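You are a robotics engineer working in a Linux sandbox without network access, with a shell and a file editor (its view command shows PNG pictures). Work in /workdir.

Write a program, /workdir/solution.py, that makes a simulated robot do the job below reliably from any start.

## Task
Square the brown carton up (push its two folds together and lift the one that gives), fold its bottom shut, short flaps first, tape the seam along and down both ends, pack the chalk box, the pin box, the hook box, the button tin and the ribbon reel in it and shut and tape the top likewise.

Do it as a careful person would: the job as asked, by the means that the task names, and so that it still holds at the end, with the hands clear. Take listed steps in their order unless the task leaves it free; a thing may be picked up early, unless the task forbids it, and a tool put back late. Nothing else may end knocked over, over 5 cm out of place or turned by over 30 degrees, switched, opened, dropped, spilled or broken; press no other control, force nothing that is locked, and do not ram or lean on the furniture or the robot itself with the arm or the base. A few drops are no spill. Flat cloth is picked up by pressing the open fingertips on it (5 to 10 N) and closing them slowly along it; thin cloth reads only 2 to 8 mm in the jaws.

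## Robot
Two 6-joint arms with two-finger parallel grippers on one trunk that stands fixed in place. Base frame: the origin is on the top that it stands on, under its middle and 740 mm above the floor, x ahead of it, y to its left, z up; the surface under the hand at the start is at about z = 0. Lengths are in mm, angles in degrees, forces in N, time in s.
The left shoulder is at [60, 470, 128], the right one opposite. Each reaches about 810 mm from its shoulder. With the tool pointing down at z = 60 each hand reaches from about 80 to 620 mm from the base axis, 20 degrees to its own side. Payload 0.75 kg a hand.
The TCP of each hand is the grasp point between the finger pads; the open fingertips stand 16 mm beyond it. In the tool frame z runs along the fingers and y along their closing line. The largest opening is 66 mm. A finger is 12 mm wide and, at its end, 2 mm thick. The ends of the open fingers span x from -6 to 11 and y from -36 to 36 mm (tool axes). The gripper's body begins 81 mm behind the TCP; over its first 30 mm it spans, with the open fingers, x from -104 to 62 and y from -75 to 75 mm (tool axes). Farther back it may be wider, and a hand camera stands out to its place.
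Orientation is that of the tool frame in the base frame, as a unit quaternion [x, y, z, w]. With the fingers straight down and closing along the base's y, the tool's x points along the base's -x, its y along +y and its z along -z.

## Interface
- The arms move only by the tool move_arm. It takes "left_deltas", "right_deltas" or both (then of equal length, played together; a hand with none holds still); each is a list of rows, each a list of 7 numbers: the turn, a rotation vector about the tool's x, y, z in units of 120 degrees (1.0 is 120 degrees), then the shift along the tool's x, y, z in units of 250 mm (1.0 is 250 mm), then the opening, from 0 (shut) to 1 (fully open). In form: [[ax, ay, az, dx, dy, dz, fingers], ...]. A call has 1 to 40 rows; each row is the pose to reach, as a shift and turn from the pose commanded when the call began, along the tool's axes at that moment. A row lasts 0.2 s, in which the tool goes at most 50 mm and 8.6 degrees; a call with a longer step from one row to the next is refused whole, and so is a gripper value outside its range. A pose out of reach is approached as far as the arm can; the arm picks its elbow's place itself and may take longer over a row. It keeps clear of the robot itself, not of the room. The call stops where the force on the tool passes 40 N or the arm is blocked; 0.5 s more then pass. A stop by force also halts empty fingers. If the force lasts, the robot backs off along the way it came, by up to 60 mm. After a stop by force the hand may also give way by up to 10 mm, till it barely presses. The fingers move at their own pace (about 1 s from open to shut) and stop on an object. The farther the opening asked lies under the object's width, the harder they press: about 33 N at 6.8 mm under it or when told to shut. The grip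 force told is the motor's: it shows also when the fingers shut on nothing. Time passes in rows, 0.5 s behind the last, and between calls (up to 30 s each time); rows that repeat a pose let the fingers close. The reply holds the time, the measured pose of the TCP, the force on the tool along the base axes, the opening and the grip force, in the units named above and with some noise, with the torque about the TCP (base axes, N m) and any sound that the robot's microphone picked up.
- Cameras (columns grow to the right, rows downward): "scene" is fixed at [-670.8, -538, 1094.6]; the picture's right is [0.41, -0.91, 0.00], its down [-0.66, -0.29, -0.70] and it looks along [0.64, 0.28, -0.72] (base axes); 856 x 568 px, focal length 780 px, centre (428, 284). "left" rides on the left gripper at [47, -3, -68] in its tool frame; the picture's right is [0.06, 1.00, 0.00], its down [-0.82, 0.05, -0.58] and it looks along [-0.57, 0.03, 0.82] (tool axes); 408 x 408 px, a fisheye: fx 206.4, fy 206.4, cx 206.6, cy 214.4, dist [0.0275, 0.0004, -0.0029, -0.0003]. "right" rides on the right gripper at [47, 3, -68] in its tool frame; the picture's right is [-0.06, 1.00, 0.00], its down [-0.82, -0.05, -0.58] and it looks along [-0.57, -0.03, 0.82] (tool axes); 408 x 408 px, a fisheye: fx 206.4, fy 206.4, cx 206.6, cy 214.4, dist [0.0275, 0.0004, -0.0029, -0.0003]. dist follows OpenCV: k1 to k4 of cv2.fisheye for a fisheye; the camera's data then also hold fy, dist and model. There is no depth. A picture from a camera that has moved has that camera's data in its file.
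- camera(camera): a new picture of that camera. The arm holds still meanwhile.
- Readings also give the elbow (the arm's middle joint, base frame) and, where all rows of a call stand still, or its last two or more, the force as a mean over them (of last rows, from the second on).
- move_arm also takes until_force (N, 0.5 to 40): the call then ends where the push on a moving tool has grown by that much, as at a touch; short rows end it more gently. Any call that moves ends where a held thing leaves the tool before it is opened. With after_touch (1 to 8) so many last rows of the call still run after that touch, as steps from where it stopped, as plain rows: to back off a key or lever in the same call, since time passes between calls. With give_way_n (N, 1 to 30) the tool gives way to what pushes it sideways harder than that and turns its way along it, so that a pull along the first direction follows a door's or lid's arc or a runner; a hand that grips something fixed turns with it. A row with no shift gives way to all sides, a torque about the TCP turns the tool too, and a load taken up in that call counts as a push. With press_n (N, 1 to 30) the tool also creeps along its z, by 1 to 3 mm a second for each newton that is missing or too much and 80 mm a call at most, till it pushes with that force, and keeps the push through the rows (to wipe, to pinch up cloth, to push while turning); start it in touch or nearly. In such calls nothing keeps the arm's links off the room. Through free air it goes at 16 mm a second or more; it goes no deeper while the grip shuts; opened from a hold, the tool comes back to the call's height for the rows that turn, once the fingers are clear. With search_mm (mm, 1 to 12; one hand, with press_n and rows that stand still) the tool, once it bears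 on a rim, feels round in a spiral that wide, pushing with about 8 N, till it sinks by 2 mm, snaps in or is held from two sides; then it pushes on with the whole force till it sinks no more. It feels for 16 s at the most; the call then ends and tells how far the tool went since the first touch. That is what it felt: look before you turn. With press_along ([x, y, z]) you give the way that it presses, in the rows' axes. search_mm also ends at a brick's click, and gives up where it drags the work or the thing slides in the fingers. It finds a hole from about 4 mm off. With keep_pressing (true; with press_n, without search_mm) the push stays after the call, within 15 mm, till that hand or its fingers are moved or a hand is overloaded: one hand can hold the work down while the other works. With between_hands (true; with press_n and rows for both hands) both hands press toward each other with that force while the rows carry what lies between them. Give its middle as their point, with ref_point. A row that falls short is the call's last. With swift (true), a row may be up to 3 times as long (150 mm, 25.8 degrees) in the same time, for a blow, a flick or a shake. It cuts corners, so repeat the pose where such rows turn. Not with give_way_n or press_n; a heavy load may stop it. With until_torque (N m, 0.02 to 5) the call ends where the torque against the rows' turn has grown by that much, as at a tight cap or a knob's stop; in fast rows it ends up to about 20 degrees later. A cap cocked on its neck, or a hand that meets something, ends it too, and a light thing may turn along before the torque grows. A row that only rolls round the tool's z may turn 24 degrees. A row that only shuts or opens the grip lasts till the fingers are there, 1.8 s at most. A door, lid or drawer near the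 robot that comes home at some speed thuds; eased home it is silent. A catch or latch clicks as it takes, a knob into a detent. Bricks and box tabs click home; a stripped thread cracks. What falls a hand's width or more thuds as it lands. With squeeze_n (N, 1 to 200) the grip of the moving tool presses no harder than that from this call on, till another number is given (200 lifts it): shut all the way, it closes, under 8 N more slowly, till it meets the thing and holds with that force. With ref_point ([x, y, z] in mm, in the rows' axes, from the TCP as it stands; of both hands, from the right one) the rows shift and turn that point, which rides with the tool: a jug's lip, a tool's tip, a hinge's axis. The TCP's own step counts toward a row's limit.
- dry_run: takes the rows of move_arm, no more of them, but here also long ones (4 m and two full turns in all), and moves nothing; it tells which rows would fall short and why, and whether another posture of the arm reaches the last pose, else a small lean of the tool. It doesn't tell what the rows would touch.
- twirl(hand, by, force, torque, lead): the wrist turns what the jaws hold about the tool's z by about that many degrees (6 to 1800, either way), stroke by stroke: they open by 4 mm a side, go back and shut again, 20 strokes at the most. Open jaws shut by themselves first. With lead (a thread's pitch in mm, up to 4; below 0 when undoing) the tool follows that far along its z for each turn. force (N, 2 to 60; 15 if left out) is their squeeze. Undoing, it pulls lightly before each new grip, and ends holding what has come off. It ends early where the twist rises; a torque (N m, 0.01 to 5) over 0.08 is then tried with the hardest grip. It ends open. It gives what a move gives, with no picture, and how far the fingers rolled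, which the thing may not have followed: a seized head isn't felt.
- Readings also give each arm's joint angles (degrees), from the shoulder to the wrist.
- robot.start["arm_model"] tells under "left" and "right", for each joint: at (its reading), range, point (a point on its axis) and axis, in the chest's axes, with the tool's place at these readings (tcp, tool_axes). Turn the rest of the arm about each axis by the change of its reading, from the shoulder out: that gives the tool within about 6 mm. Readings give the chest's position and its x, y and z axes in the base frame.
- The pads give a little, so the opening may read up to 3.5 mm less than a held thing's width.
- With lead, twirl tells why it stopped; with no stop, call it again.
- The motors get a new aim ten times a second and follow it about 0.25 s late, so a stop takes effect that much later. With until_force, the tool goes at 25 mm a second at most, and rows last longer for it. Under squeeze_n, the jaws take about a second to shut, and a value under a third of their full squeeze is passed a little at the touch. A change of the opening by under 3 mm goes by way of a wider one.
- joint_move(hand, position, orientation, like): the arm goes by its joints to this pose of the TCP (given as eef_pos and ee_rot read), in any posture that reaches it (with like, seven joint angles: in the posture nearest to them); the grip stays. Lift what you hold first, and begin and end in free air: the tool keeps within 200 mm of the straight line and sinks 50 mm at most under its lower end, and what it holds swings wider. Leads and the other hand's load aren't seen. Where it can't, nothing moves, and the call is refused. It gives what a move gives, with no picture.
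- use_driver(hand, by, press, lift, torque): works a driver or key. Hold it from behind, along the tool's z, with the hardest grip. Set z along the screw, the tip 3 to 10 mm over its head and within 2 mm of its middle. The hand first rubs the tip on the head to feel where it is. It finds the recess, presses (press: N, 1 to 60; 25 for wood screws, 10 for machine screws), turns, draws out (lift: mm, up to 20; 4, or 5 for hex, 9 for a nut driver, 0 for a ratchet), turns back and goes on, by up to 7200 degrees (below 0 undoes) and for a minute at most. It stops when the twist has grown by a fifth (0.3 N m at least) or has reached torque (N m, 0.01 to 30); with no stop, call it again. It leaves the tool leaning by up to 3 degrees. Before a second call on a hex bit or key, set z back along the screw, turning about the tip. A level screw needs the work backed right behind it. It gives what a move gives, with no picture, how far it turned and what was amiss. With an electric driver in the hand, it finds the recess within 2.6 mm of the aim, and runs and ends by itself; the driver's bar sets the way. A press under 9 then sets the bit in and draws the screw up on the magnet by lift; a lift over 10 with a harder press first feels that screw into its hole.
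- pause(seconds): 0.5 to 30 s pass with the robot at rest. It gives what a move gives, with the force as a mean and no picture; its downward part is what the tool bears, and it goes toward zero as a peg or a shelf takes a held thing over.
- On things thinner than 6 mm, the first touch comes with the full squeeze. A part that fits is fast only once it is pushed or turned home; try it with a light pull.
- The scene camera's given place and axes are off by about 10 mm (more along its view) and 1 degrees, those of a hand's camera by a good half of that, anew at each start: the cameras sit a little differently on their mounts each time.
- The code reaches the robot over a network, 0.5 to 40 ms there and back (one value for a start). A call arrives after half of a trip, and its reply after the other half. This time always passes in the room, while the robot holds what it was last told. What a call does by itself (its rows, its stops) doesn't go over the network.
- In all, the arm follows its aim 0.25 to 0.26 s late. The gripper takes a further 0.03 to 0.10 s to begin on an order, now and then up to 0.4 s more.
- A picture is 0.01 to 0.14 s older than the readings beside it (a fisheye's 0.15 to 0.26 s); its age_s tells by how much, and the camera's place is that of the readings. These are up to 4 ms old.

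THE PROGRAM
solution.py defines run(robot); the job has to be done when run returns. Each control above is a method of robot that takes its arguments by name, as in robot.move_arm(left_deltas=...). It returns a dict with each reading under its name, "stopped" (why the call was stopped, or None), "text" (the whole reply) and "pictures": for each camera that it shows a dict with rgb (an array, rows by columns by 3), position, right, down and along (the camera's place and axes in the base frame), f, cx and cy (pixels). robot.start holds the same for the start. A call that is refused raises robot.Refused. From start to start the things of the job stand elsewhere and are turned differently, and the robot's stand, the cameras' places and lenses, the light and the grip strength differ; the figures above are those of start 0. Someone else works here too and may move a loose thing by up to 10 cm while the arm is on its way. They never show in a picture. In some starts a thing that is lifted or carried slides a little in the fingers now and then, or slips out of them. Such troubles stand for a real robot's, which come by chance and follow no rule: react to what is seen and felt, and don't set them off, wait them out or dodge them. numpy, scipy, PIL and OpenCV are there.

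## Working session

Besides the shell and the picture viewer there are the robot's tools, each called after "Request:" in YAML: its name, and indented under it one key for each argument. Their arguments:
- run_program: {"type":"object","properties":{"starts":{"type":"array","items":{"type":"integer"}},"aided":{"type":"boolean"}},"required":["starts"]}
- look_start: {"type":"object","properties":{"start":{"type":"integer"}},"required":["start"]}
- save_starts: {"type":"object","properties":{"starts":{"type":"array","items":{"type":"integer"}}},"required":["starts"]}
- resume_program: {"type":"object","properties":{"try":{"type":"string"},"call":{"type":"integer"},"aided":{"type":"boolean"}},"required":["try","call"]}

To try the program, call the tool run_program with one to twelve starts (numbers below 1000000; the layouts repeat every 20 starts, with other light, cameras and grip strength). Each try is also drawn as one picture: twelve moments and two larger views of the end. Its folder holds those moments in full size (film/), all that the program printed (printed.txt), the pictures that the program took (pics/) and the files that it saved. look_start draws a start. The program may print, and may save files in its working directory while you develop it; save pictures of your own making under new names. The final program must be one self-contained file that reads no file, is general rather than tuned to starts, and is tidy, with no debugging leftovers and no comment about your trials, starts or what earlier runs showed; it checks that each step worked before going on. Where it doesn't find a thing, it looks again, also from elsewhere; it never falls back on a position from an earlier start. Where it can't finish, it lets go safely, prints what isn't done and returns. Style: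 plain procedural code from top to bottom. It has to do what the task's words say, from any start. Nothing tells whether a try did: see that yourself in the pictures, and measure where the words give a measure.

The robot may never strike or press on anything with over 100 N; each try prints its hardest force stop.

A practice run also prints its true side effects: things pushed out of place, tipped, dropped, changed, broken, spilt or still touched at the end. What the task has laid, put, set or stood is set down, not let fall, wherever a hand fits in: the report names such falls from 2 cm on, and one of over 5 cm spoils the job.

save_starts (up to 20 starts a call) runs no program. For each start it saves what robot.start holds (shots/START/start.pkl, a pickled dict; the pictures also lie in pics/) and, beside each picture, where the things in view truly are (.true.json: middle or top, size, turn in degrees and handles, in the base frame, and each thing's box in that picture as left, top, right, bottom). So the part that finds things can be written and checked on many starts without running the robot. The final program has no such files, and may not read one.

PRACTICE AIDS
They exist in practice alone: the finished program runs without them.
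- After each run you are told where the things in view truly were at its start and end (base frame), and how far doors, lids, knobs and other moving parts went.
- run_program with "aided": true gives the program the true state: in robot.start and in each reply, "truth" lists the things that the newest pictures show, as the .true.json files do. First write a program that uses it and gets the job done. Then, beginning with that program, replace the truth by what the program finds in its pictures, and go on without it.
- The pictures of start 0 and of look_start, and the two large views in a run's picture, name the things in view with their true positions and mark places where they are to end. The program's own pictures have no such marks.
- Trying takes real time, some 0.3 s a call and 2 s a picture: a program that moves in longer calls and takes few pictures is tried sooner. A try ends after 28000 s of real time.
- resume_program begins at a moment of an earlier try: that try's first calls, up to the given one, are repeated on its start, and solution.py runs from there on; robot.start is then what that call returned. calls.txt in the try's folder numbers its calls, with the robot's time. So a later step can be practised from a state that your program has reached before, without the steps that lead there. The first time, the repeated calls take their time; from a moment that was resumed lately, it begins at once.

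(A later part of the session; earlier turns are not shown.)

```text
start 133: the program ran to its end; ended at 388 s after 244 calls; force stops 0; side effects: pk goods was pushed out of place; carton back bottom is still touched; carton front bottom is still touched; picture: runs/074_start133/film.png
truly, at the start (base frame, mm): brown carton middle [185.0, -290.0, 2.0], turned -106.0 degrees; chalk box middle [320.0, -1.0, 26.0], turned -176.0 degrees; brown carton inside top [147.0, -279.0, 79.0], turned -106.0 degrees; pin box middle [129.0, 73.0, 23.0], turned -169.0 degrees; hook box middle [228.0, 86.0, 25.0], turned -173.0 degrees; button tin middle [136.0, -25.0, 26.0], turned -173.0 degrees; ribbon reel middle [227.0, -15.0, 26.0], turned 177.0 degrees; trimmings board middle [223.0, 35.0, 6.0], turned -173.0 degrees; carton leaflet middle [507.0, -350.0, 133.0], turned -72.0 degrees; brown carton left wall middle [195.0, -256.0, 8.0], turned to 2.0 degrees (shut 90.0, open 0.0); brown carton front top flap middle [266.0, -312.0, 2.0], turned to 0.0 degrees (shut 90.0, open 0.0); brown carton left top flap middle [272.0, -278.0, 8.0], turned to 0.0 degrees (shut 90.0, open 0.0); brown carton back top flap middle [225.0, -457.0, 11.0], turned to 0.0 degrees (shut 90.0, open 0.0); brown carton left bottom flap middle [118.0, -234.0, 8.0], turned to 0.0 degrees (shut 90.0, open 0.0); brown carton back wall middle [144.0, -434.0, 11.0], turned to 178.0 degrees (shut 90.0, open 0.0); brown carton front bottom flap middle [104.0, -267.0, 2.0], turned to 0.0 degrees (shut 90.0, open 0.0)
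truly, at the end (base frame, mm): brown carton middle [180.0, 51.0, 121.0], turned -165.0 degrees; chalk box middle [212.0, 207.0, 26.0], turned 170.0 degrees; brown carton inside top [200.0, -23.0, 161.0], turned -165.0 degrees; pin box middle [44.0, 326.0, 23.0], turned 177.0 degrees; hook box middle [141.0, 327.0, 25.0], turned -175.0 degrees; button tin middle [28.0, 228.0, 26.0], turned 174.0 degrees; ribbon reel middle [118.0, 216.0, 26.0], turned 164.0 degrees; brown carton right bottom flap middle [131.0, -40.0, 163.0], turned to 90.3 degrees (shut 90.0, open 0.0); brown carton right wall middle [94.0, -51.0, 121.0], turned to 92.1 degrees (shut 90.0, open 0.0); brown carton front bottom flap middle [190.0, 14.0, 167.0], turned to 90.4 degrees (shut 90.0, open 0.0); brown carton back bottom flap middle [215.0, -59.0, 168.0], turned to 88.9 degrees (shut 90.0, open 0.0); brown carton back wall middle [225.0, -96.0, 121.0], turned to 87.9 degrees (shut 90.0, open 0.0); brown carton right top flap middle [94.0, -51.0, 41.0], turned to -0.0 degrees (shut 90.0, open 0.0); brown carton left bottom flap middle [274.0, -5.0, 163.0], turned to 90.5 degrees (shut 90.0, open 0.0); brown carton front top flap middle [180.0, 52.0, 38.0], turned to -1.4 degrees (shut 90.0, open 0.0); brown carton back top flap middle [224.0, -94.0, 38.0], turned to 3.2 degrees (shut 90.0, open 0.0)
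truly, parts that move: brown carton left wall turns from 90 (shut) to 0 (open) degrees: 2 at the start, 2 to 135 on the way, 92.1 at the end; brown carton front top flap turns from 90 (shut) to 0 (open) degrees: 0 at the start, -1.6 to 2.1 on the way, -1.4 at the end; brown carton left top flap turns from 90 (shut) to 0 (open) degrees: 0 at the start, 0 to 0 on the way, 0 at the end; brown carton back top flap turns from 90 (shut) to 0 (open) degrees: 0 at the start, -0.4 to 3.2 on the way, 3.2 at the end; brown carton left bottom flap turns from 90 (shut) to 0 (open) degrees: 0 at the start, 0 to 149.2 on the way, 90.5 at the end; brown carton back wall turns from 90 (shut) to 0 (open) degrees: 178 at the start, 45 to 178 on the way, 87.9 at the end; brown carton front bottom flap turns from 90 (shut) to 0 (open) degrees: 0 at the start, -68 to 90.4 on the way, 90.4 at the end; brown carton back bottom flap turns from 90 (shut) to 0 (open) degrees: 0 at the start, -60.9 to 90.3 on the way, 88.9 at the end

start 127: the program ran to its end; ended at 382 s after 228 calls; force stops 0; side effects: pk goods was pushed out of place; carton back bottom is still touched; carton front bottom is still touched; picture: runs/074_start127/film.png
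truly, at the start (base frame, mm): chalk box middle [256.0, 164.0, 26.0], turned -105.0 degrees; brown carton inside top [31.0, -212.0, 79.0], turned -111.0 degrees; pin box middle [125.0, 6.0, 23.0], turned -98.0 degrees; hook box middle [144.0, 104.0, 25.0], turned -102.0 degrees; button tin middle [220.0, -18.0, 26.0], turned -101.0 degrees; ribbon reel middle [240.0, 72.0, 26.0], turned -111.0 degrees; carton leaflet middle [402.0, -312.0, 133.0], turned -85.0 degrees; purple shorts middle [414.0, 334.0, 22.0]; brown carton back top flap middle [94.0, -395.0, 11.0], turned to 0.0 degrees (shut 90.0, open 0.0); brown carton front top flap middle [147.0, -255.0, 2.0], turned to 0.0 degrees (shut 90.0, open 0.0); brown carton left top flap middle [156.0, -221.0, 8.0], turned to 0.0 degrees (shut 90.0, open 0.0); red tape gun middle [93.0, -637.0, 29.0], turned 3.0 degrees; brown carton back wall middle [16.0, -366.0, 11.0], turned to 178.0 degrees (shut 90.0, open 0.0); brown carton left wall middle [81.0, -193.0, 8.0], turned to 2.0 degrees (shut 90.0, open 0.0); thread stand base middle [475.0, -295.0, 638.0], turned -90.0 degrees
truly, at the end (base frame, mm): brown carton middle [182.0, 59.0, 121.0], turned -164.0 degrees; chalk box middle [221.0, 385.0, 26.0], turned -106.0 degrees; brown carton inside top [203.0, -15.0, 161.0], turned -164.0 degrees; pin box middle [87.0, 230.0, 23.0], turned -99.0 degrees; hook box middle [108.0, 328.0, 25.0], turned -103.0 degrees; button tin middle [181.0, 203.0, 26.0], turned -102.0 degrees; ribbon reel middle [203.0, 293.0, 26.0], turned -112.0 degrees; brown carton right bottom flap middle [132.0, -35.0, 161.0], turned to 93.8 degrees (shut 90.0, open 0.0); brown carton right wall middle [95.0, -45.0, 121.0], turned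 to 89.6 degrees (shut 90.0, open 0.0); brown carton front bottom flap middle [193.0, 22.0, 167.0], turned to 90.6 degrees (shut 90.0, open 0.0); brown carton back bottom flap middle [213.0, -52.0, 168.0], turned to 89.3 degrees (shut 90.0, open 0.0); brown carton back wall middle [223.0, -89.0, 121.0], turned to 90.4 degrees (shut 90.0, open 0.0); brown carton right top flap middle [95.0, -45.0, 41.0], turned to -0.0 degrees (shut 90.0, open 0.0); brown carton left bottom flap middle [274.0, 5.0, 160.0], turned to 94.2 degrees (shut 90.0, open 0.0); brown carton front top flap middle [182.0, 59.0, 38.0], turned to -0.6 degrees (shut 90.0, open 0.0); brown carton back top flap middle [223.0, -88.0, 38.0], turned to 2.3 degrees (shut 90.0, open 0.0)
truly, parts that move: brown carton back top flap turns from 90 (shut) to 0 (open) degrees: 0 at the start, -0.9 to 2.3 on the way, 2.3 at the end; brown carton front top flap turns from 90 (shut) to 0 (open) degrees: 0 at the start, -0.6 to 1.8 on the way, -0.6 at the end; brown carton left top flap turns from 90 (shut) to 0 (open) degrees: 0 at the start, 0 to 0 on the way, 0 at the end; brown carton back wall turns from 90 (shut) to 0 (open) degrees: 178 at the start, 45 to 178 on the way, 90.4 at the end; brown carton left wall turns from 90 (shut) to 0 (open) degrees: 2 at the start, 2 to 135 on the way, 89.6 at the end; brown carton left bottom flap turns from 90 (shut) to 0 (open) degrees: 0 at the start, 0 to 149.7 on the way, 94.2 at the end; brown carton front bottom flap turns from 90 (shut) to 0 (open) degrees: 0 at the start, -69.8 to 90.6 on the way, 90.6 at the end; brown carton back bottom flap turns from 90 (shut) to 0 (open) degrees: 0 at the start, -64.5 to 90.5 on the way, 89.3 at the end

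start 132: the program ran to its end; ended at 383 s after 234 calls; force stops 0; side effects: pk goods was pushed out of place; carton back bottom is still touched; carton front bottom is still touched; picture: runs/074_start132/film.png
truly, at the start (base frame, mm): brown carton middle [135.0, -227.0, 2.0], turned -98.0 degrees; chalk box middle [272.0, 204.0, 26.0], turned -102.0 degrees; brown carton inside top [96.0, -221.0, 79.0], turned -98.0 degrees; pin box middle [150.0, 39.0, 23.0], turned -95.0 degrees; hook box middle [164.0, 138.0, 25.0], turned -99.0 degrees; button tin middle [246.0, 20.0, 26.0], turned -98.0 degrees; ribbon reel middle [261.0, 110.0, 26.0], turned -108.0 degrees; carton leaflet middle [484.0, -352.0, 133.0], turned -79.0 degrees; trimmings board middle [212.0, 119.0, 6.0], turned -98.0 degrees; brown carton left top flap middle [219.0, -203.0, 8.0], turned to 0.0 degrees (shut 90.0, open 0.0); green t-shirt middle [633.0, 4.0, 29.0]; brown carton back top flap middle [196.0, -387.0, 11.0], turned to 0.0 degrees (shut 90.0, open 0.0); purple shorts middle [465.0, 284.0, 22.0]; brown carton front top flap middle [218.0, -239.0, 2.0], turned to 0.0 degrees (shut 90.0, open 0.0); brown carton left wall middle [140.0, -192.0, 8.0], turned to 2.0 degrees (shut 90.0, open 0.0); brown carton back wall middle [113.0, -375.0, 11.0], turned to 178.0 degrees (shut 90.0, open 0.0)
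truly, at the end (base frame, mm): brown carton middle [183.0, 55.0, 121.0], turned -166.0 degrees; chalk box middle [239.0, 362.0, 26.0], turned -101.0 degrees; brown carton inside top [201.0, -20.0, 161.0], turned -166.0 degrees; pin box middle [120.0, 196.0, 23.0], turned -94.0 degrees; hook box middle [132.0, 295.0, 25.0], turned -97.0 degrees; button tin middle [216.0, 177.0, 26.0], turned -97.0 degrees; ribbon reel middle [230.0, 269.0, 26.0], turned -107.0 degrees; brown carton right bottom flap middle [129.0, -39.0, 161.0], turned to 93.7 degrees (shut 90.0, open 0.0); brown carton right wall middle [92.0, -48.0, 121.0], turned to 89.2 degrees (shut 90.0, open 0.0); brown carton front bottom flap middle [192.0, 18.0, 167.0], turned to 90.6 degrees (shut 90.0, open 0.0); brown carton back bottom flap middle [209.0, -58.0, 167.0], turned to 89.7 degrees (shut 90.0, open 0.0); brown carton back wall middle [219.0, -95.0, 121.0], turned to 90.8 degrees (shut 90.0, open 0.0); brown carton right top flap middle [92.0, -47.0, 41.0], turned to -0.0 degrees (shut 90.0, open 0.0); brown carton left bottom flap middle [272.0, -2.0, 160.0], turned to 94.7 degrees (shut 90.0, open 0.0); brown carton back top flap middle [218.0, -92.0, 38.0], turned to 3.7 degrees (shut 90.0, open 0.0); brown carton front top flap middle [182.0, 56.0, 38.0], turned to -2.1 degrees (shut 90.0, open 0.0)
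truly, parts that move: brown carton left top flap turns from 90 (shut) to 0 (open) degrees: 0 at the start, 0 to 0 on the way, 0 at the end; brown carton back top flap turns from 90 (shut) to 0 (open) degrees: 0 at the start, 0 to 3.7 on the way, 3.7 at the end; brown carton front top flap turns from 90 (shut) to 0 (open) degrees: 0 at the start, -2.1 to 1.4 on the way, -2.1 at the end; brown carton left wall turns from 90 (shut) to 0 (open) degrees: 2 at the start, 2 to 135 on the way, 89.3 at the end; brown carton back wall turns from 90 (shut) to 0 (open) degrees: 178 at the start, 45 to 178 on the way, 90.8 at the end; brown carton left bottom flap turns from 90 (shut) to 0 (open) degrees: 0 at the start, 0 to 149.2 on the way, 94.7 at the end; brown carton front bottom flap turns from 90 (shut) to 0 (open) degrees: 0 at the start, -67.7 to 90.6 on the way, 90.6 at the end; brown carton back bottom flap turns from 90 (shut) to 0 (open) degrees: 0 at the start, -58.2 to 90.5 on the way, 89.7 at the end

start 142: the program ran to its end; ended at 393 s after 244 calls; force stops 0; side effects: pk goods was pushed out of place; carton back bottom is still touched; carton front bottom is still touched; picture: runs/074_start142/film.png
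truly, at the start (base frame, mm): brown carton middle [123.0, -286.0, 2.0], turned -107.0 degrees; chalk box middle [293.0, 206.0, 26.0], turned -94.0 degrees; brown carton inside top [85.0, -275.0, 79.0], turned -107.0 degrees; pin box middle [195.0, 26.0, 23.0], turned -87.0 degrees; hook box middle [195.0, 126.0, 25.0], turned -91.0 degrees; button tin middle [293.0, 20.0, 26.0], turned -90.0 degrees; ribbon reel middle [295.0, 112.0, 26.0], turned -100.0 degrees; carton leaflet middle [460.0, -323.0, 133.0], turned -90.0 degrees; brown carton left top flap middle [210.0, -276.0, 8.0], turned to 0.0 degrees (shut 90.0, open 0.0); brown carton front top flap middle [203.0, -311.0, 2.0], turned to 0.0 degrees (shut 90.0, open 0.0); purple shorts middle [464.0, 284.0, 22.0]; brown carton left wall middle [134.0, -253.0, 8.0], turned to 2.0 degrees (shut 90.0, open 0.0); brown carton back top flap middle [159.0, -454.0, 11.0], turned to 0.0 degrees (shut 90.0, open 0.0); brown carton back wall middle [79.0, -430.0, 11.0], turned to 178.0 degrees (shut 90.0, open 0.0); brown carton left bottom flap middle [57.0, -229.0, 8.0], turned to 0.0 degrees (shut 90.0, open 0.0); brown carton front bottom flap middle [43.0, -262.0, 2.0], turned to 0.0 degrees (shut 90.0, open 0.0)
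truly, at the end (base frame, mm): brown carton middle [182.0, 52.0, 121.0], turned -166.0 degrees; chalk box middle [225.0, 386.0, 26.0], turned -96.0 degrees; brown carton inside top [201.0, -22.0, 161.0], turned -166.0 degrees; pin box middle [123.0, 207.0, 23.0], turned -88.0 degrees; hook box middle [125.0, 307.0, 25.0], turned -92.0 degrees; button tin middle [221.0, 198.0, 26.0], turned -91.0 degrees; ribbon reel middle [199.0, 330.0, 26.0], turned -104.0 degrees; brown carton right bottom flap middle [132.0, -39.0, 163.0], turned to 90.2 degrees (shut 90.0, open 0.0); brown carton right wall middle [96.0, -50.0, 121.0], turned to 92.0 degrees (shut 90.0, open 0.0); brown carton front bottom flap middle [192.0, 15.0, 167.0], turned to 90.3 degrees (shut 90.0, open 0.0); brown carton back bottom flap middle [216.0, -59.0, 168.0], turned to 88.8 degrees (shut 90.0, open 0.0); brown carton back wall middle [226.0, -95.0, 121.0], turned to 88.0 degrees (shut 90.0, open 0.0); brown carton right top flap middle [95.0, -49.0, 41.0], turned to -0.0 degrees (shut 90.0, open 0.0); brown carton left bottom flap middle [276.0, -5.0, 163.0], turned to 90.3 degrees (shut 90.0, open 0.0); brown carton front top flap middle [182.0, 52.0, 38.0], turned to -0.7 degrees (shut 90.0, open 0.0); brown carton back top flap middle [225.0, -93.0, 38.0], turned to 3.2 degrees (shut 90.0, open 0.0)
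truly, parts that move: brown carton left top flap turns from 90 (shut) to 0 (open) degrees: 0 at the start, 0 to 0 on the way, -0 at the end; brown carton front top flap turns from 90 (shut) to 0 (open) degrees: 0 at the start, -2.1 to 2.5 on the way, -0.7 at the end; brown carton left wall turns from 90 (shut) to 0 (open) degrees: 2 at the start, 2 to 135 on the way, 92 at the end; brown carton back top flap turns from 90 (shut) to 0 (open) degrees: 0 at the start, -0.8 to 3.5 on the way, 3.2 at the end; brown carton back wall turns from 90 (shut) to 0 (open) degrees: 178 at the start, 45 to 178 on the way, 88 at the end; brown carton left bottom flap turns from 90 (shut) to 0 (open) degrees: 0 at the start, 0 to 148 on the way, 90.3 at the end; brown carton front bottom flap turns from 90 (shut) to 0 (open) degrees: 0 at the start, -67.1 to 90.4 on the way, 90.3 at the end; brown carton back bottom flap turns from 90 (shut) to 0 (open) degrees: 0 at the start, -56.3 to 90.3 on the way, 88.8 at the end

start 119: the program ran to its end; ended at 429 s after 260 calls; force stops 0; side effects: pk goods was pushed out of place; carton back bottom is still touched; carton front bottom is still touched; picture: runs/074_start119/film.png
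truly, at the start (base frame, mm): brown carton middle [104.0, -299.0, 2.0], turned -91.0 degrees; chalk box middle [184.0, -30.0, 26.0], turned 94.0 degrees; brown carton inside top [64.0, -299.0, 79.0], turned -91.0 degrees; pin box middle [257.0, 161.0, 23.0], turned 101.0 degrees; hook box middle [271.0, 62.0, 25.0], turned 97.0 degrees; button tin middle [159.0, 154.0, 26.0], turned 98.0 degrees; ribbon reel middle [170.0, 63.0, 26.0], turned 88.0 degrees; carton leaflet middle [495.0, -328.0, 133.0], turned -99.0 degrees; brown carton front top flap middle [188.0, -300.0, 2.0], turned to 0.0 degrees (shut 90.0, open 0.0); brown carton left top flap middle [184.0, -265.0, 8.0], turned to 0.0 degrees (shut 90.0, open 0.0); brown carton back top flap middle [186.0, -450.0, 11.0], turned to 0.0 degrees (shut 90.0, open 0.0); purple shorts middle [464.0, 284.0, 22.0]; brown carton left wall middle [104.0, -264.0, 8.0], turned to 2.0 degrees (shut 90.0, open 0.0); brown carton back wall middle [102.0, -449.0, 11.0], turned to 178.0 degrees (shut 90.0, open 0.0); brown carton left bottom flap middle [24.0, -263.0, 8.0], turned to 0.0 degrees (shut 90.0, open 0.0); brown carton front bottom flap middle [20.0, -298.0, 2.0], turned to 0.0 degrees (shut 90.0, open 0.0)
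truly, at the end (base frame, mm): brown carton middle [180.0, 53.0, 121.0], turned -165.0 degrees; chalk box middle [155.0, 184.0, 26.0], turned 95.0 degrees; brown carton inside top [200.0, -21.0, 161.0], turned -165.0 degrees; pin box middle [226.0, 376.0, 23.0], turned 102.0 degrees; hook box middle [240.0, 276.0, 25.0], turned 98.0 degrees; button tin middle [136.0, 356.0, 26.0], turned 96.0 degrees; ribbon reel middle [140.0, 276.0, 26.0], turned 88.0 degrees; brown carton right bottom flap middle [130.0, -38.0, 162.0], turned to 92.3 degrees (shut 90.0, open 0.0); brown carton right wall middle [94.0, -50.0, 121.0], turned to 91.5 degrees (shut 90.0, open 0.0); brown carton front bottom flap middle [189.0, 17.0, 167.0], turned to 90.4 degrees (shut 90.0, open 0.0); brown carton back bottom flap middle [214.0, -57.0, 168.0], turned to 89.3 degrees (shut 90.0, open 0.0); brown carton back wall middle [224.0, -94.0, 121.0], turned to 88.5 degrees (shut 90.0, open 0.0); brown carton right top flap middle [94.0, -49.0, 41.0], turned to -0.0 degrees (shut 90.0, open 0.0); brown carton left bottom flap middle [273.0, -2.0, 162.0], turned to 91.3 degrees (shut 90.0, open 0.0); brown carton front top flap middle [179.0, 54.0, 38.0], turned to -0.6 degrees (shut 90.0, open 0.0); brown carton back top flap middle [223.0, -92.0, 38.0], turned to 2.1 degrees (shut 90.0, open 0.0)
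truly, parts that move: brown carton front top flap turns from 90 (shut) to 0 (open) degrees: 0 at the start, -1.5 to 2.5 on the way, -0.6 at the end; brown carton left top flap turns from 90 (shut) to 0 (open) degrees: 0 at the start, 0 to 0 on the way, 0 at the end; brown carton back top flap turns from 90 (shut) to 0 (open) degrees: 0 at the start, -1.1 to 2.4 on the way, 2.1 at the end; brown carton left wall turns from 90 (shut) to 0 (open) degrees: 2 at the start, 2 to 135 on the way, 91.5 at the end; brown carton back wall turns from 90 (shut) to 0 (open) degrees: 178 at the start, 45 to 178 on the way, 88.5 at the end; brown carton left bottom flap turns from 90 (shut) to 0 (open) degrees: 0 at the start, 0 to 150.8 on the way, 91.3 at the end; brown carton front bottom flap turns from 90 (shut) to 0 (open) degrees: 0 at the start, -66.6 to 90.4 on the way, 90.4 at the end; brown carton back bottom flap turns from 90 (shut) to 0 (open) degrees: 0 at the start, -58.5 to 90.4 on the way, 89.3 at the end

start 125: the program ran to its end; ended at 424 s after 268 calls; force stops 0; side effects: pk goods was pushed out of place; carton back bottom is still touched; carton front bottom is still touched; picture: runs/074_start125/film.png
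truly, at the start (base frame, mm): brown carton middle [119.0, -258.0, 2.0], turned -66.0 degrees; chalk box middle [364.0, -40.0, 26.0], turned 179.0 degrees; brown carton inside top [83.0, -274.0, 79.0], turned -66.0 degrees; pin box middle [180.0, 50.0, 23.0], turned -174.0 degrees; hook box middle [280.0, 54.0, 25.0], turned -178.0 degrees; button tin middle [178.0, -48.0, 26.0], turned -178.0 degrees; ribbon reel middle [270.0, -46.0, 26.0], turned 172.0 degrees; trimmings board middle [270.0, 4.0, 6.0], turned -178.0 degrees; carton leaflet middle [475.0, -335.0, 133.0], turned -94.0 degrees; brown carton back top flap middle [257.0, -361.0, 11.0], turned to 0.0 degrees (shut 90.0, open 0.0); brown carton left top flap middle [178.0, -194.0, 8.0], turned to 0.0 degrees (shut 90.0, open 0.0); brown carton back wall middle [180.0, -395.0, 11.0], turned to 178.0 degrees (shut 90.0, open 0.0); brown carton front top flap middle [196.0, -224.0, 2.0], turned to 0.0 degrees (shut 90.0, open 0.0); brown carton back bottom flap middle [104.0, -429.0, 11.0], turned to 0.0 degrees (shut 90.0, open 0.0); brown carton left wall middle [105.0, -226.0, 8.0], turned to 2.0 degrees (shut 90.0, open 0.0); red tape gun middle [170.0, -683.0, 29.0], turned -18.0 degrees
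truly, at the end (base frame, mm): brown carton middle [181.0, 52.0, 121.0], turned -164.0 degrees; chalk box middle [207.0, 201.0, 26.0], turned 166.0 degrees; brown carton inside top [202.0, -22.0, 161.0], turned -164.0 degrees; pin box middle [48.0, 332.0, 23.0], turned 173.0 degrees; hook box middle [146.0, 314.0, 25.0], turned 171.0 degrees; button tin middle [24.0, 236.0, 26.0], turned 170.0 degrees; ribbon reel middle [114.0, 217.0, 26.0], turned 159.0 degrees; brown carton right bottom flap middle [131.0, -41.0, 161.0], turned to 92.4 degrees (shut 90.0, open 0.0); brown carton right wall middle [94.0, -52.0, 121.0], turned to 90.1 degrees (shut 90.0, open 0.0); brown carton front bottom flap middle [191.0, 16.0, 167.0], turned to 90.5 degrees (shut 90.0, open 0.0); brown carton back bottom flap middle [213.0, -59.0, 168.0], turned to 89.1 degrees (shut 90.0, open 0.0); brown carton back wall middle [223.0, -96.0, 121.0], turned to 89.9 degrees (shut 90.0, open 0.0); brown carton right top flap middle [94.0, -52.0, 41.0], turned to 0.1 degrees (shut 90.0, open 0.0); brown carton left bottom flap middle [273.0, -2.0, 162.0], turned to 92.4 degrees (shut 90.0, open 0.0); brown carton front top flap middle [180.0, 55.0, 38.0], turned to -3.7 degrees (shut 90.0, open 0.0); brown carton back top flap middle [222.0, -93.0, 38.0], turned to 4.1 degrees (shut 90.0, open 0.0)
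truly, parts that move: brown carton back top flap turns from 90 (shut) to 0 (open) degrees: 0 at the start, -1.1 to 4.1 on the way, 4.1 at the end; brown carton left top flap turns from 90 (shut) to 0 (open) degrees: 0 at the start, 0 to 0 on the way, -0 at the end; brown carton back wall turns from 90 (shut) to 0 (open) degrees: 178 at the start, 45 to 178 on the way, 89.9 at the end; brown carton front top flap turns from 90 (shut) to 0 (open) degrees: 0 at the start, -3.7 to 2.2 on the way, -3.7 at the end; brown carton back bottom flap turns from 90 (shut) to 0 (open) degrees: 0 at the start, -69.2 to 90.4 on the way, 89.1 at the end; brown carton left wall turns from 90 (shut) to 0 (open) degrees: 2 at the start, 2 to 135 on the way, 90.1 at the end; brown carton left bottom flap turns from 90 (shut) to 0 (open) degrees: 0 at the start, 0 to 146.2 on the way, 92.4 at the end; brown carton front bottom flap turns from 90 (shut) to 0 (open) degrees: 0 at the start, -59.2 to 90.5 on the way, 90.5 at the end
```

```bash
cd /workdir && cp -r src dev/src_v10 && ls runs | tail -15 && grep -E '>> (!|PRINT|CRASH)' runs/074*/log.txt | cut -c1-200 | head -30; wc -l src/*.py
```

```text
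073_start165
073_start168
073_start169
074_start119
074_start125
074_start127
074_start132
074_start133
074_start142
074_start160
074_start162
074_start163
074_start165
074_start168
074_start169
  416 src/p1.py
  525 src/p2.py
  923 src/p3.py
 1864 total
```

```bash
cd /workdir && cat dev/mk.sh && cat dev/w.py | head -120
```

```text
#!/bin/bash
# usage: dev/mk.sh [trial file]
cd /workdir; cat src/p1.py src/p2.py src/p3.py dev/w.py $1 > solution.py; python3 -m py_compile solution.py && echo built

# ================================================================ DEV WRAPPER
import pickle, traceback
DEV = SimpleNamespace(label=[], calls=[], pics=[], truth={}, seen={}, n=0, log=open('log.txt', 'w'), scene=1, fits=[], fix=0, taped=False)
_STD=('time_s','left_eef','left_ee_','left_con','left_ft','left_wid','left_grip','left_joint','left_elb','right_eef','right_ee_','right_con','right_ft','right_wid','right_grip','right_joint','right_elb','chest','left_mean','right_mean','stops so far','stopped in','left joints','right joints')
MP={'brown carton':('centre',(0,0,-77)),'brown carton back wall':('centre',(0,0,77)),'brown carton left wall':('centre',(-112,0,0)),'brown carton right wall':('centre',(112,0,0))}
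for _e,_s in (('top',1),('bottom',-1)):
    for _n,_p in (('front',(0,45.5,-77)),('back',(0,45.5,77)),('left',(-112,41.5,0)),('right',(112,41.5,0))): MP[f'brown carton {_n} {_e} flap']=('pivot',(_p[0],_p[1]*_s,_p[2]))
def _I(v): return ','.join(str(int(round(x))) for x in v)
def cpose(T):
    A=[];B=[]
    for n,(k,p) in MP.items():
        if n in T and k in T[n]: A.append(p); B.append(T[n][k])
    A=np.array(A,float);B=np.array(B,float); R=Rotation.align_vectors(B-B.mean(0),A-A.mean(0))[0].as_matrix()
    return B.mean(0)-R@A.mean(0),R
def cstate(T):
    s=' '.join(f"{n[13]}{n.split()[-2][0].upper() if 'flap' in n else 'W'}={t['now']:.0f}" for n,t in sorted(T.items()) if 'now' in t and n[13:] not in('back wall','right wall') and abs(t['now'])>3 or n=='brown carton left wall')
    w=T.get('brown carton left wall',{}).get('now',0)
    try:
        if abs(w-90)<12:
            c,R=cpose(T); s=f"c {_I(c)} yaw {wrapped(heading(R[:,0]),180):.0f} v {_I(R[:,1]*100)} "+s
        elif 'brown carton inside' in T:
            t=T['brown carton inside']; s=f"in {_I(t['top'])} yaw {t['yaw']} "+s
    except Exception: pass
    return s
def say(*a):
    s=' '.join(str(x) for x in a); DEV.log.write('>> '+s+'\n')
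import builtins
def print(*a): say('PRINT',DEV.n,*a); DEV.log.flush()
class Spy:
    def __init__(s, robot): s.r=robot; s.start=robot.start; s.Refused=robot.Refused
    def __getattr__(s, name):
        fn=getattr(s.r,name)
        def w(**k):
            r=fn(**k); DEV.n+=1; T={t['name']:t for t in r.get('truth',[])}; lab='/'.join(DEV.label)
            if name=='dry_run': DEV.log.write(f"{DEV.n} {lab} dry {r['text'][:200]}\n"); return r
            DEV.truth=T
            if name=='camera':
                DEV.seen.update(T); DEV.pics.append(dict(n=DEV.n,label=lab,cam=k['camera'],pic=r['pictures'][k['camera']],truth=T,read={a:b for a,b in rig.reading.items() if a not in('pictures','truth','text')}))
                DEV.log.write(f"{DEV.n} {lab} cam {k['camera']} {cstate(T)} {[l for l in r['text'].splitlines() if 'heard' in l] or ''}\n")
                return r
            e=' // '.join(l for l in r['text'].split('\n') if not l.startswith(_STD))
            hs=''
            for h in (LEFT,RIGHT):
                if h+'_deltas' in k or name=='pause':
                    p=bent(h,Pose(np.array(r[h+'_eef_pos']),Rotation.from_quat(r[h+'_ee_rot']).as_matrix()),rig.error[h][:6]).p; hs+=f" {h[0]} {_I(p)} e {_I(p-rig.aim[h].p)} F {_I(r[h+'_contact_force'])} w{r[h+'_width']:.0f} |"
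            if 'slide_board' in lab and 'trimmings board' in T: hs+=f" B {_I(T['trimmings board']['centre'][:2])} {T['trimmings board']['yaw']:.0f}"
            DEV.log.write(f"{DEV.n} {DEV.label[-1] if DEV.label else ''} t{r['time_s']:.0f}{hs} {cstate(T)} {'STOP '+r['stopped'][:60] if r['stopped'] else ''} {e[:160]}\n"); DEV.log.flush()
            if (r['stopped'] and 'until_force' not in k) or 'reach' in e or 'leant' in e or 'thud' in e: say(f'!{DEV.n}',lab,r['stopped'],e[:250])
            DEV.calls.append(dict(n=DEV.n,label=lab,aim={h:tuple(v) for h,v in rig.aim.items()},opening=dict(rig.opening),taken={h:tuple(v) for h,v in rig.taken.items()},home=rig.gun_home and tuple(rig.gun_home),read={a:b for a,b in r.items() if a!='pictures'}))
            return r
        return w
def scene(tag=''):
    """a scene picture, which also makes the truth list full"""
    if DEV.scene: DEV.label.append('scene'+tag); rig.robot.camera(camera='scene'); DEV.label.pop()
def tsleeve(T):
    N=lambda n:T.get('brown carton '+n)
    w=N('left wall')['now'] if N('left wall') else 180-N('back wall')['now'] if N('back wall') else N('right wall')['now']
    if N('inside'): t=N('inside'); P=placed(*t['top'][:2],t['yaw']); return shifted(P,P.R[:,1]*40),w
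    t=N('back wall'); P=placed(*t['centre'][:2],heading(t['axis'])+90)
    if P.R[1,0]>0: P=placed(*P.p[:2],yaw_of(P)+180)
    return shifted(P,-P.R[:,0]*150*cos(w)),w
def tcarton(T):
    c,R=cpose(T); P=alike(placed(c[0],c[1],heading(R[:,0])),WORK); end='bottom' if c[2]>90 else 'top'
    ang={}
    for n in('front','back','left','right'):
        t=T.get(f'brown carton {n} {end} flap'); loc=P.R.T@R@np.array(MP[f'brown carton {n} top flap'][1])*[1,1,0]
        key=('left' if loc[1]>0 else 'right') if n in('front','back') else ('far' if loc[0]>0 else 'near')
        ang[key]=t['now'] if t else np.nan
    return P,np.array([ang[k] for k in('left','right','far','near')])
def tthing(T,name):
    if name=='board': t=T['trimmings board']; return placed(*t['centre'][:2],t['yaw'])
    if name=='tape gun': t=T['red tape gun']; return placed(*t['handles'][0][:2],t['yaw'])
    t=T[name]; return shifted(placed(*t['centre'][:2],t['yaw']),Z*round(t['foot_top_z'][0]/12)*12)
def gun_now(T,b):
    t=T['red tape gun']; H=np.array(t['handles'][0]); e=unit(np.array(t['centre'])-H); y=unit(np.cross(-b,e)); k=np.arctan2(17,94)
    Xg=e*np.cos(k)-y*np.sin(k); Yg=e*np.sin(k)+y*np.cos(k); return H+236*Xg-34*Yg,Xg
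#ENDHELP
def end_views(box, middle):
    """The far end as the left hand sees it, and the near end as the right one does."""
    far = Pose(local(box, 185, 95, middle + 90), slanted(-Y, 10, unit(Y + 0.5 * X)))
    near = Pose(local(box, -225, -85, middle + 90), slanted(Y, 10, -unit(Y + 0.5 * X)))
    swing(left=shifted(far, Z * 90 - X * 40 + Y * 40), right=shifted(near, Z * 90 + X * 60 - Y * 50))
    views = look_from(left=far, right=near)
    swing(left=shifted(far, Z * 90 - X * 40 + Y * 40), right=shifted(near, Z * 90 + X * 60 - Y * 50))
    return views
def seen_now(n):
    T=dict(DEV.truth)
    for e in DEV.pics[-n:]: T.update(e['truth'])
    return T
def note(*a): DEV.log.write('>> '+' '.join(str(x) for x in a)+'\n')
def _err(P,Q,rnd=False): return np.r_[(P.p-Q.p)[:2],0 if rnd else wrapped(yaw_of(P)-yaw_of(Q),180)]
_see=see
def see(name,take,fit,near,sure=True):
    n0=len(DEV.pics); DEV.fits.append(dict(name=name,call=DEV.n,n0=n0,near=tuple(near),sure=sure,label='/'.join(DEV.label)))
    try: f,views=_see(name,take,fit,near,sure)
    except Trouble:
        if not DEV.fix or not rig.robot.start.get('truth'): raise
        say('  NOT SEEN',name); f,views=Fit(Pose(near.p+X*999,near.R),np.zeros(5),0),take(near,0)
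    DEV.fits[-1].update(n1=len(DEV.pics),nv=len(views),fit=(tuple(f.pose),f.values,f.match))
    try:
        T=seen_now(len(views)); tv=[]
        if name!='carton': P=tthing(T,name)
        elif 'see_sleeve' in DEV.label: P,w=tsleeve(T); tv=[w]
        else: P,ang=tcarton(T); tv=np.r_[T.get('brown carton left wall',{'now':90})['now']-90,ang]
        e=_err(f.pose,P,name in ITEMS and ITEMS[name].round); bad=np.linalg.norm(e[:2])>(18 if name=='tape gun' else 11) or abs(e[2])>5
        (say if bad else note)(f"  {DEV.n} see {name} err {_I(e)} m{f.match:.2f} pics {len(DEV.pics)-n0} val {_I(f.values)} true {' '.join(f'{x:.0f}' for x in tv)}"+' BAD'*int(bad))
        if bad and DEV.fix: f=Fit(P if name=='tape gun' or 'see_sleeve' in DEV.label else alike(P,near),np.nan_to_num(tv),1)
    except Exception as x: note('  no truth',name,f'm{f.match:.2f}',repr(x))
    return f,views
_fit_item=fit_item
def fit_item(views,name,near,reach):
    f=_fit_item(views,name,near,reach)
    try:
        P=tthing(seen_now(len(views)),name); e=_err(f.pose,P,ITEMS[name].round); bad=(np.linalg.norm(e[:2])>9 or abs(e[2])>6)
        (say if bad and f.match>0.5 else note)(f"  {DEV.n} item {name} err {_I(e)} m{f.match:.2f}"+' BAD'*int(bad))
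    except Exception: pass
    return f
_fit_grip=fit_grip
def fit_grip(view,tool):
```

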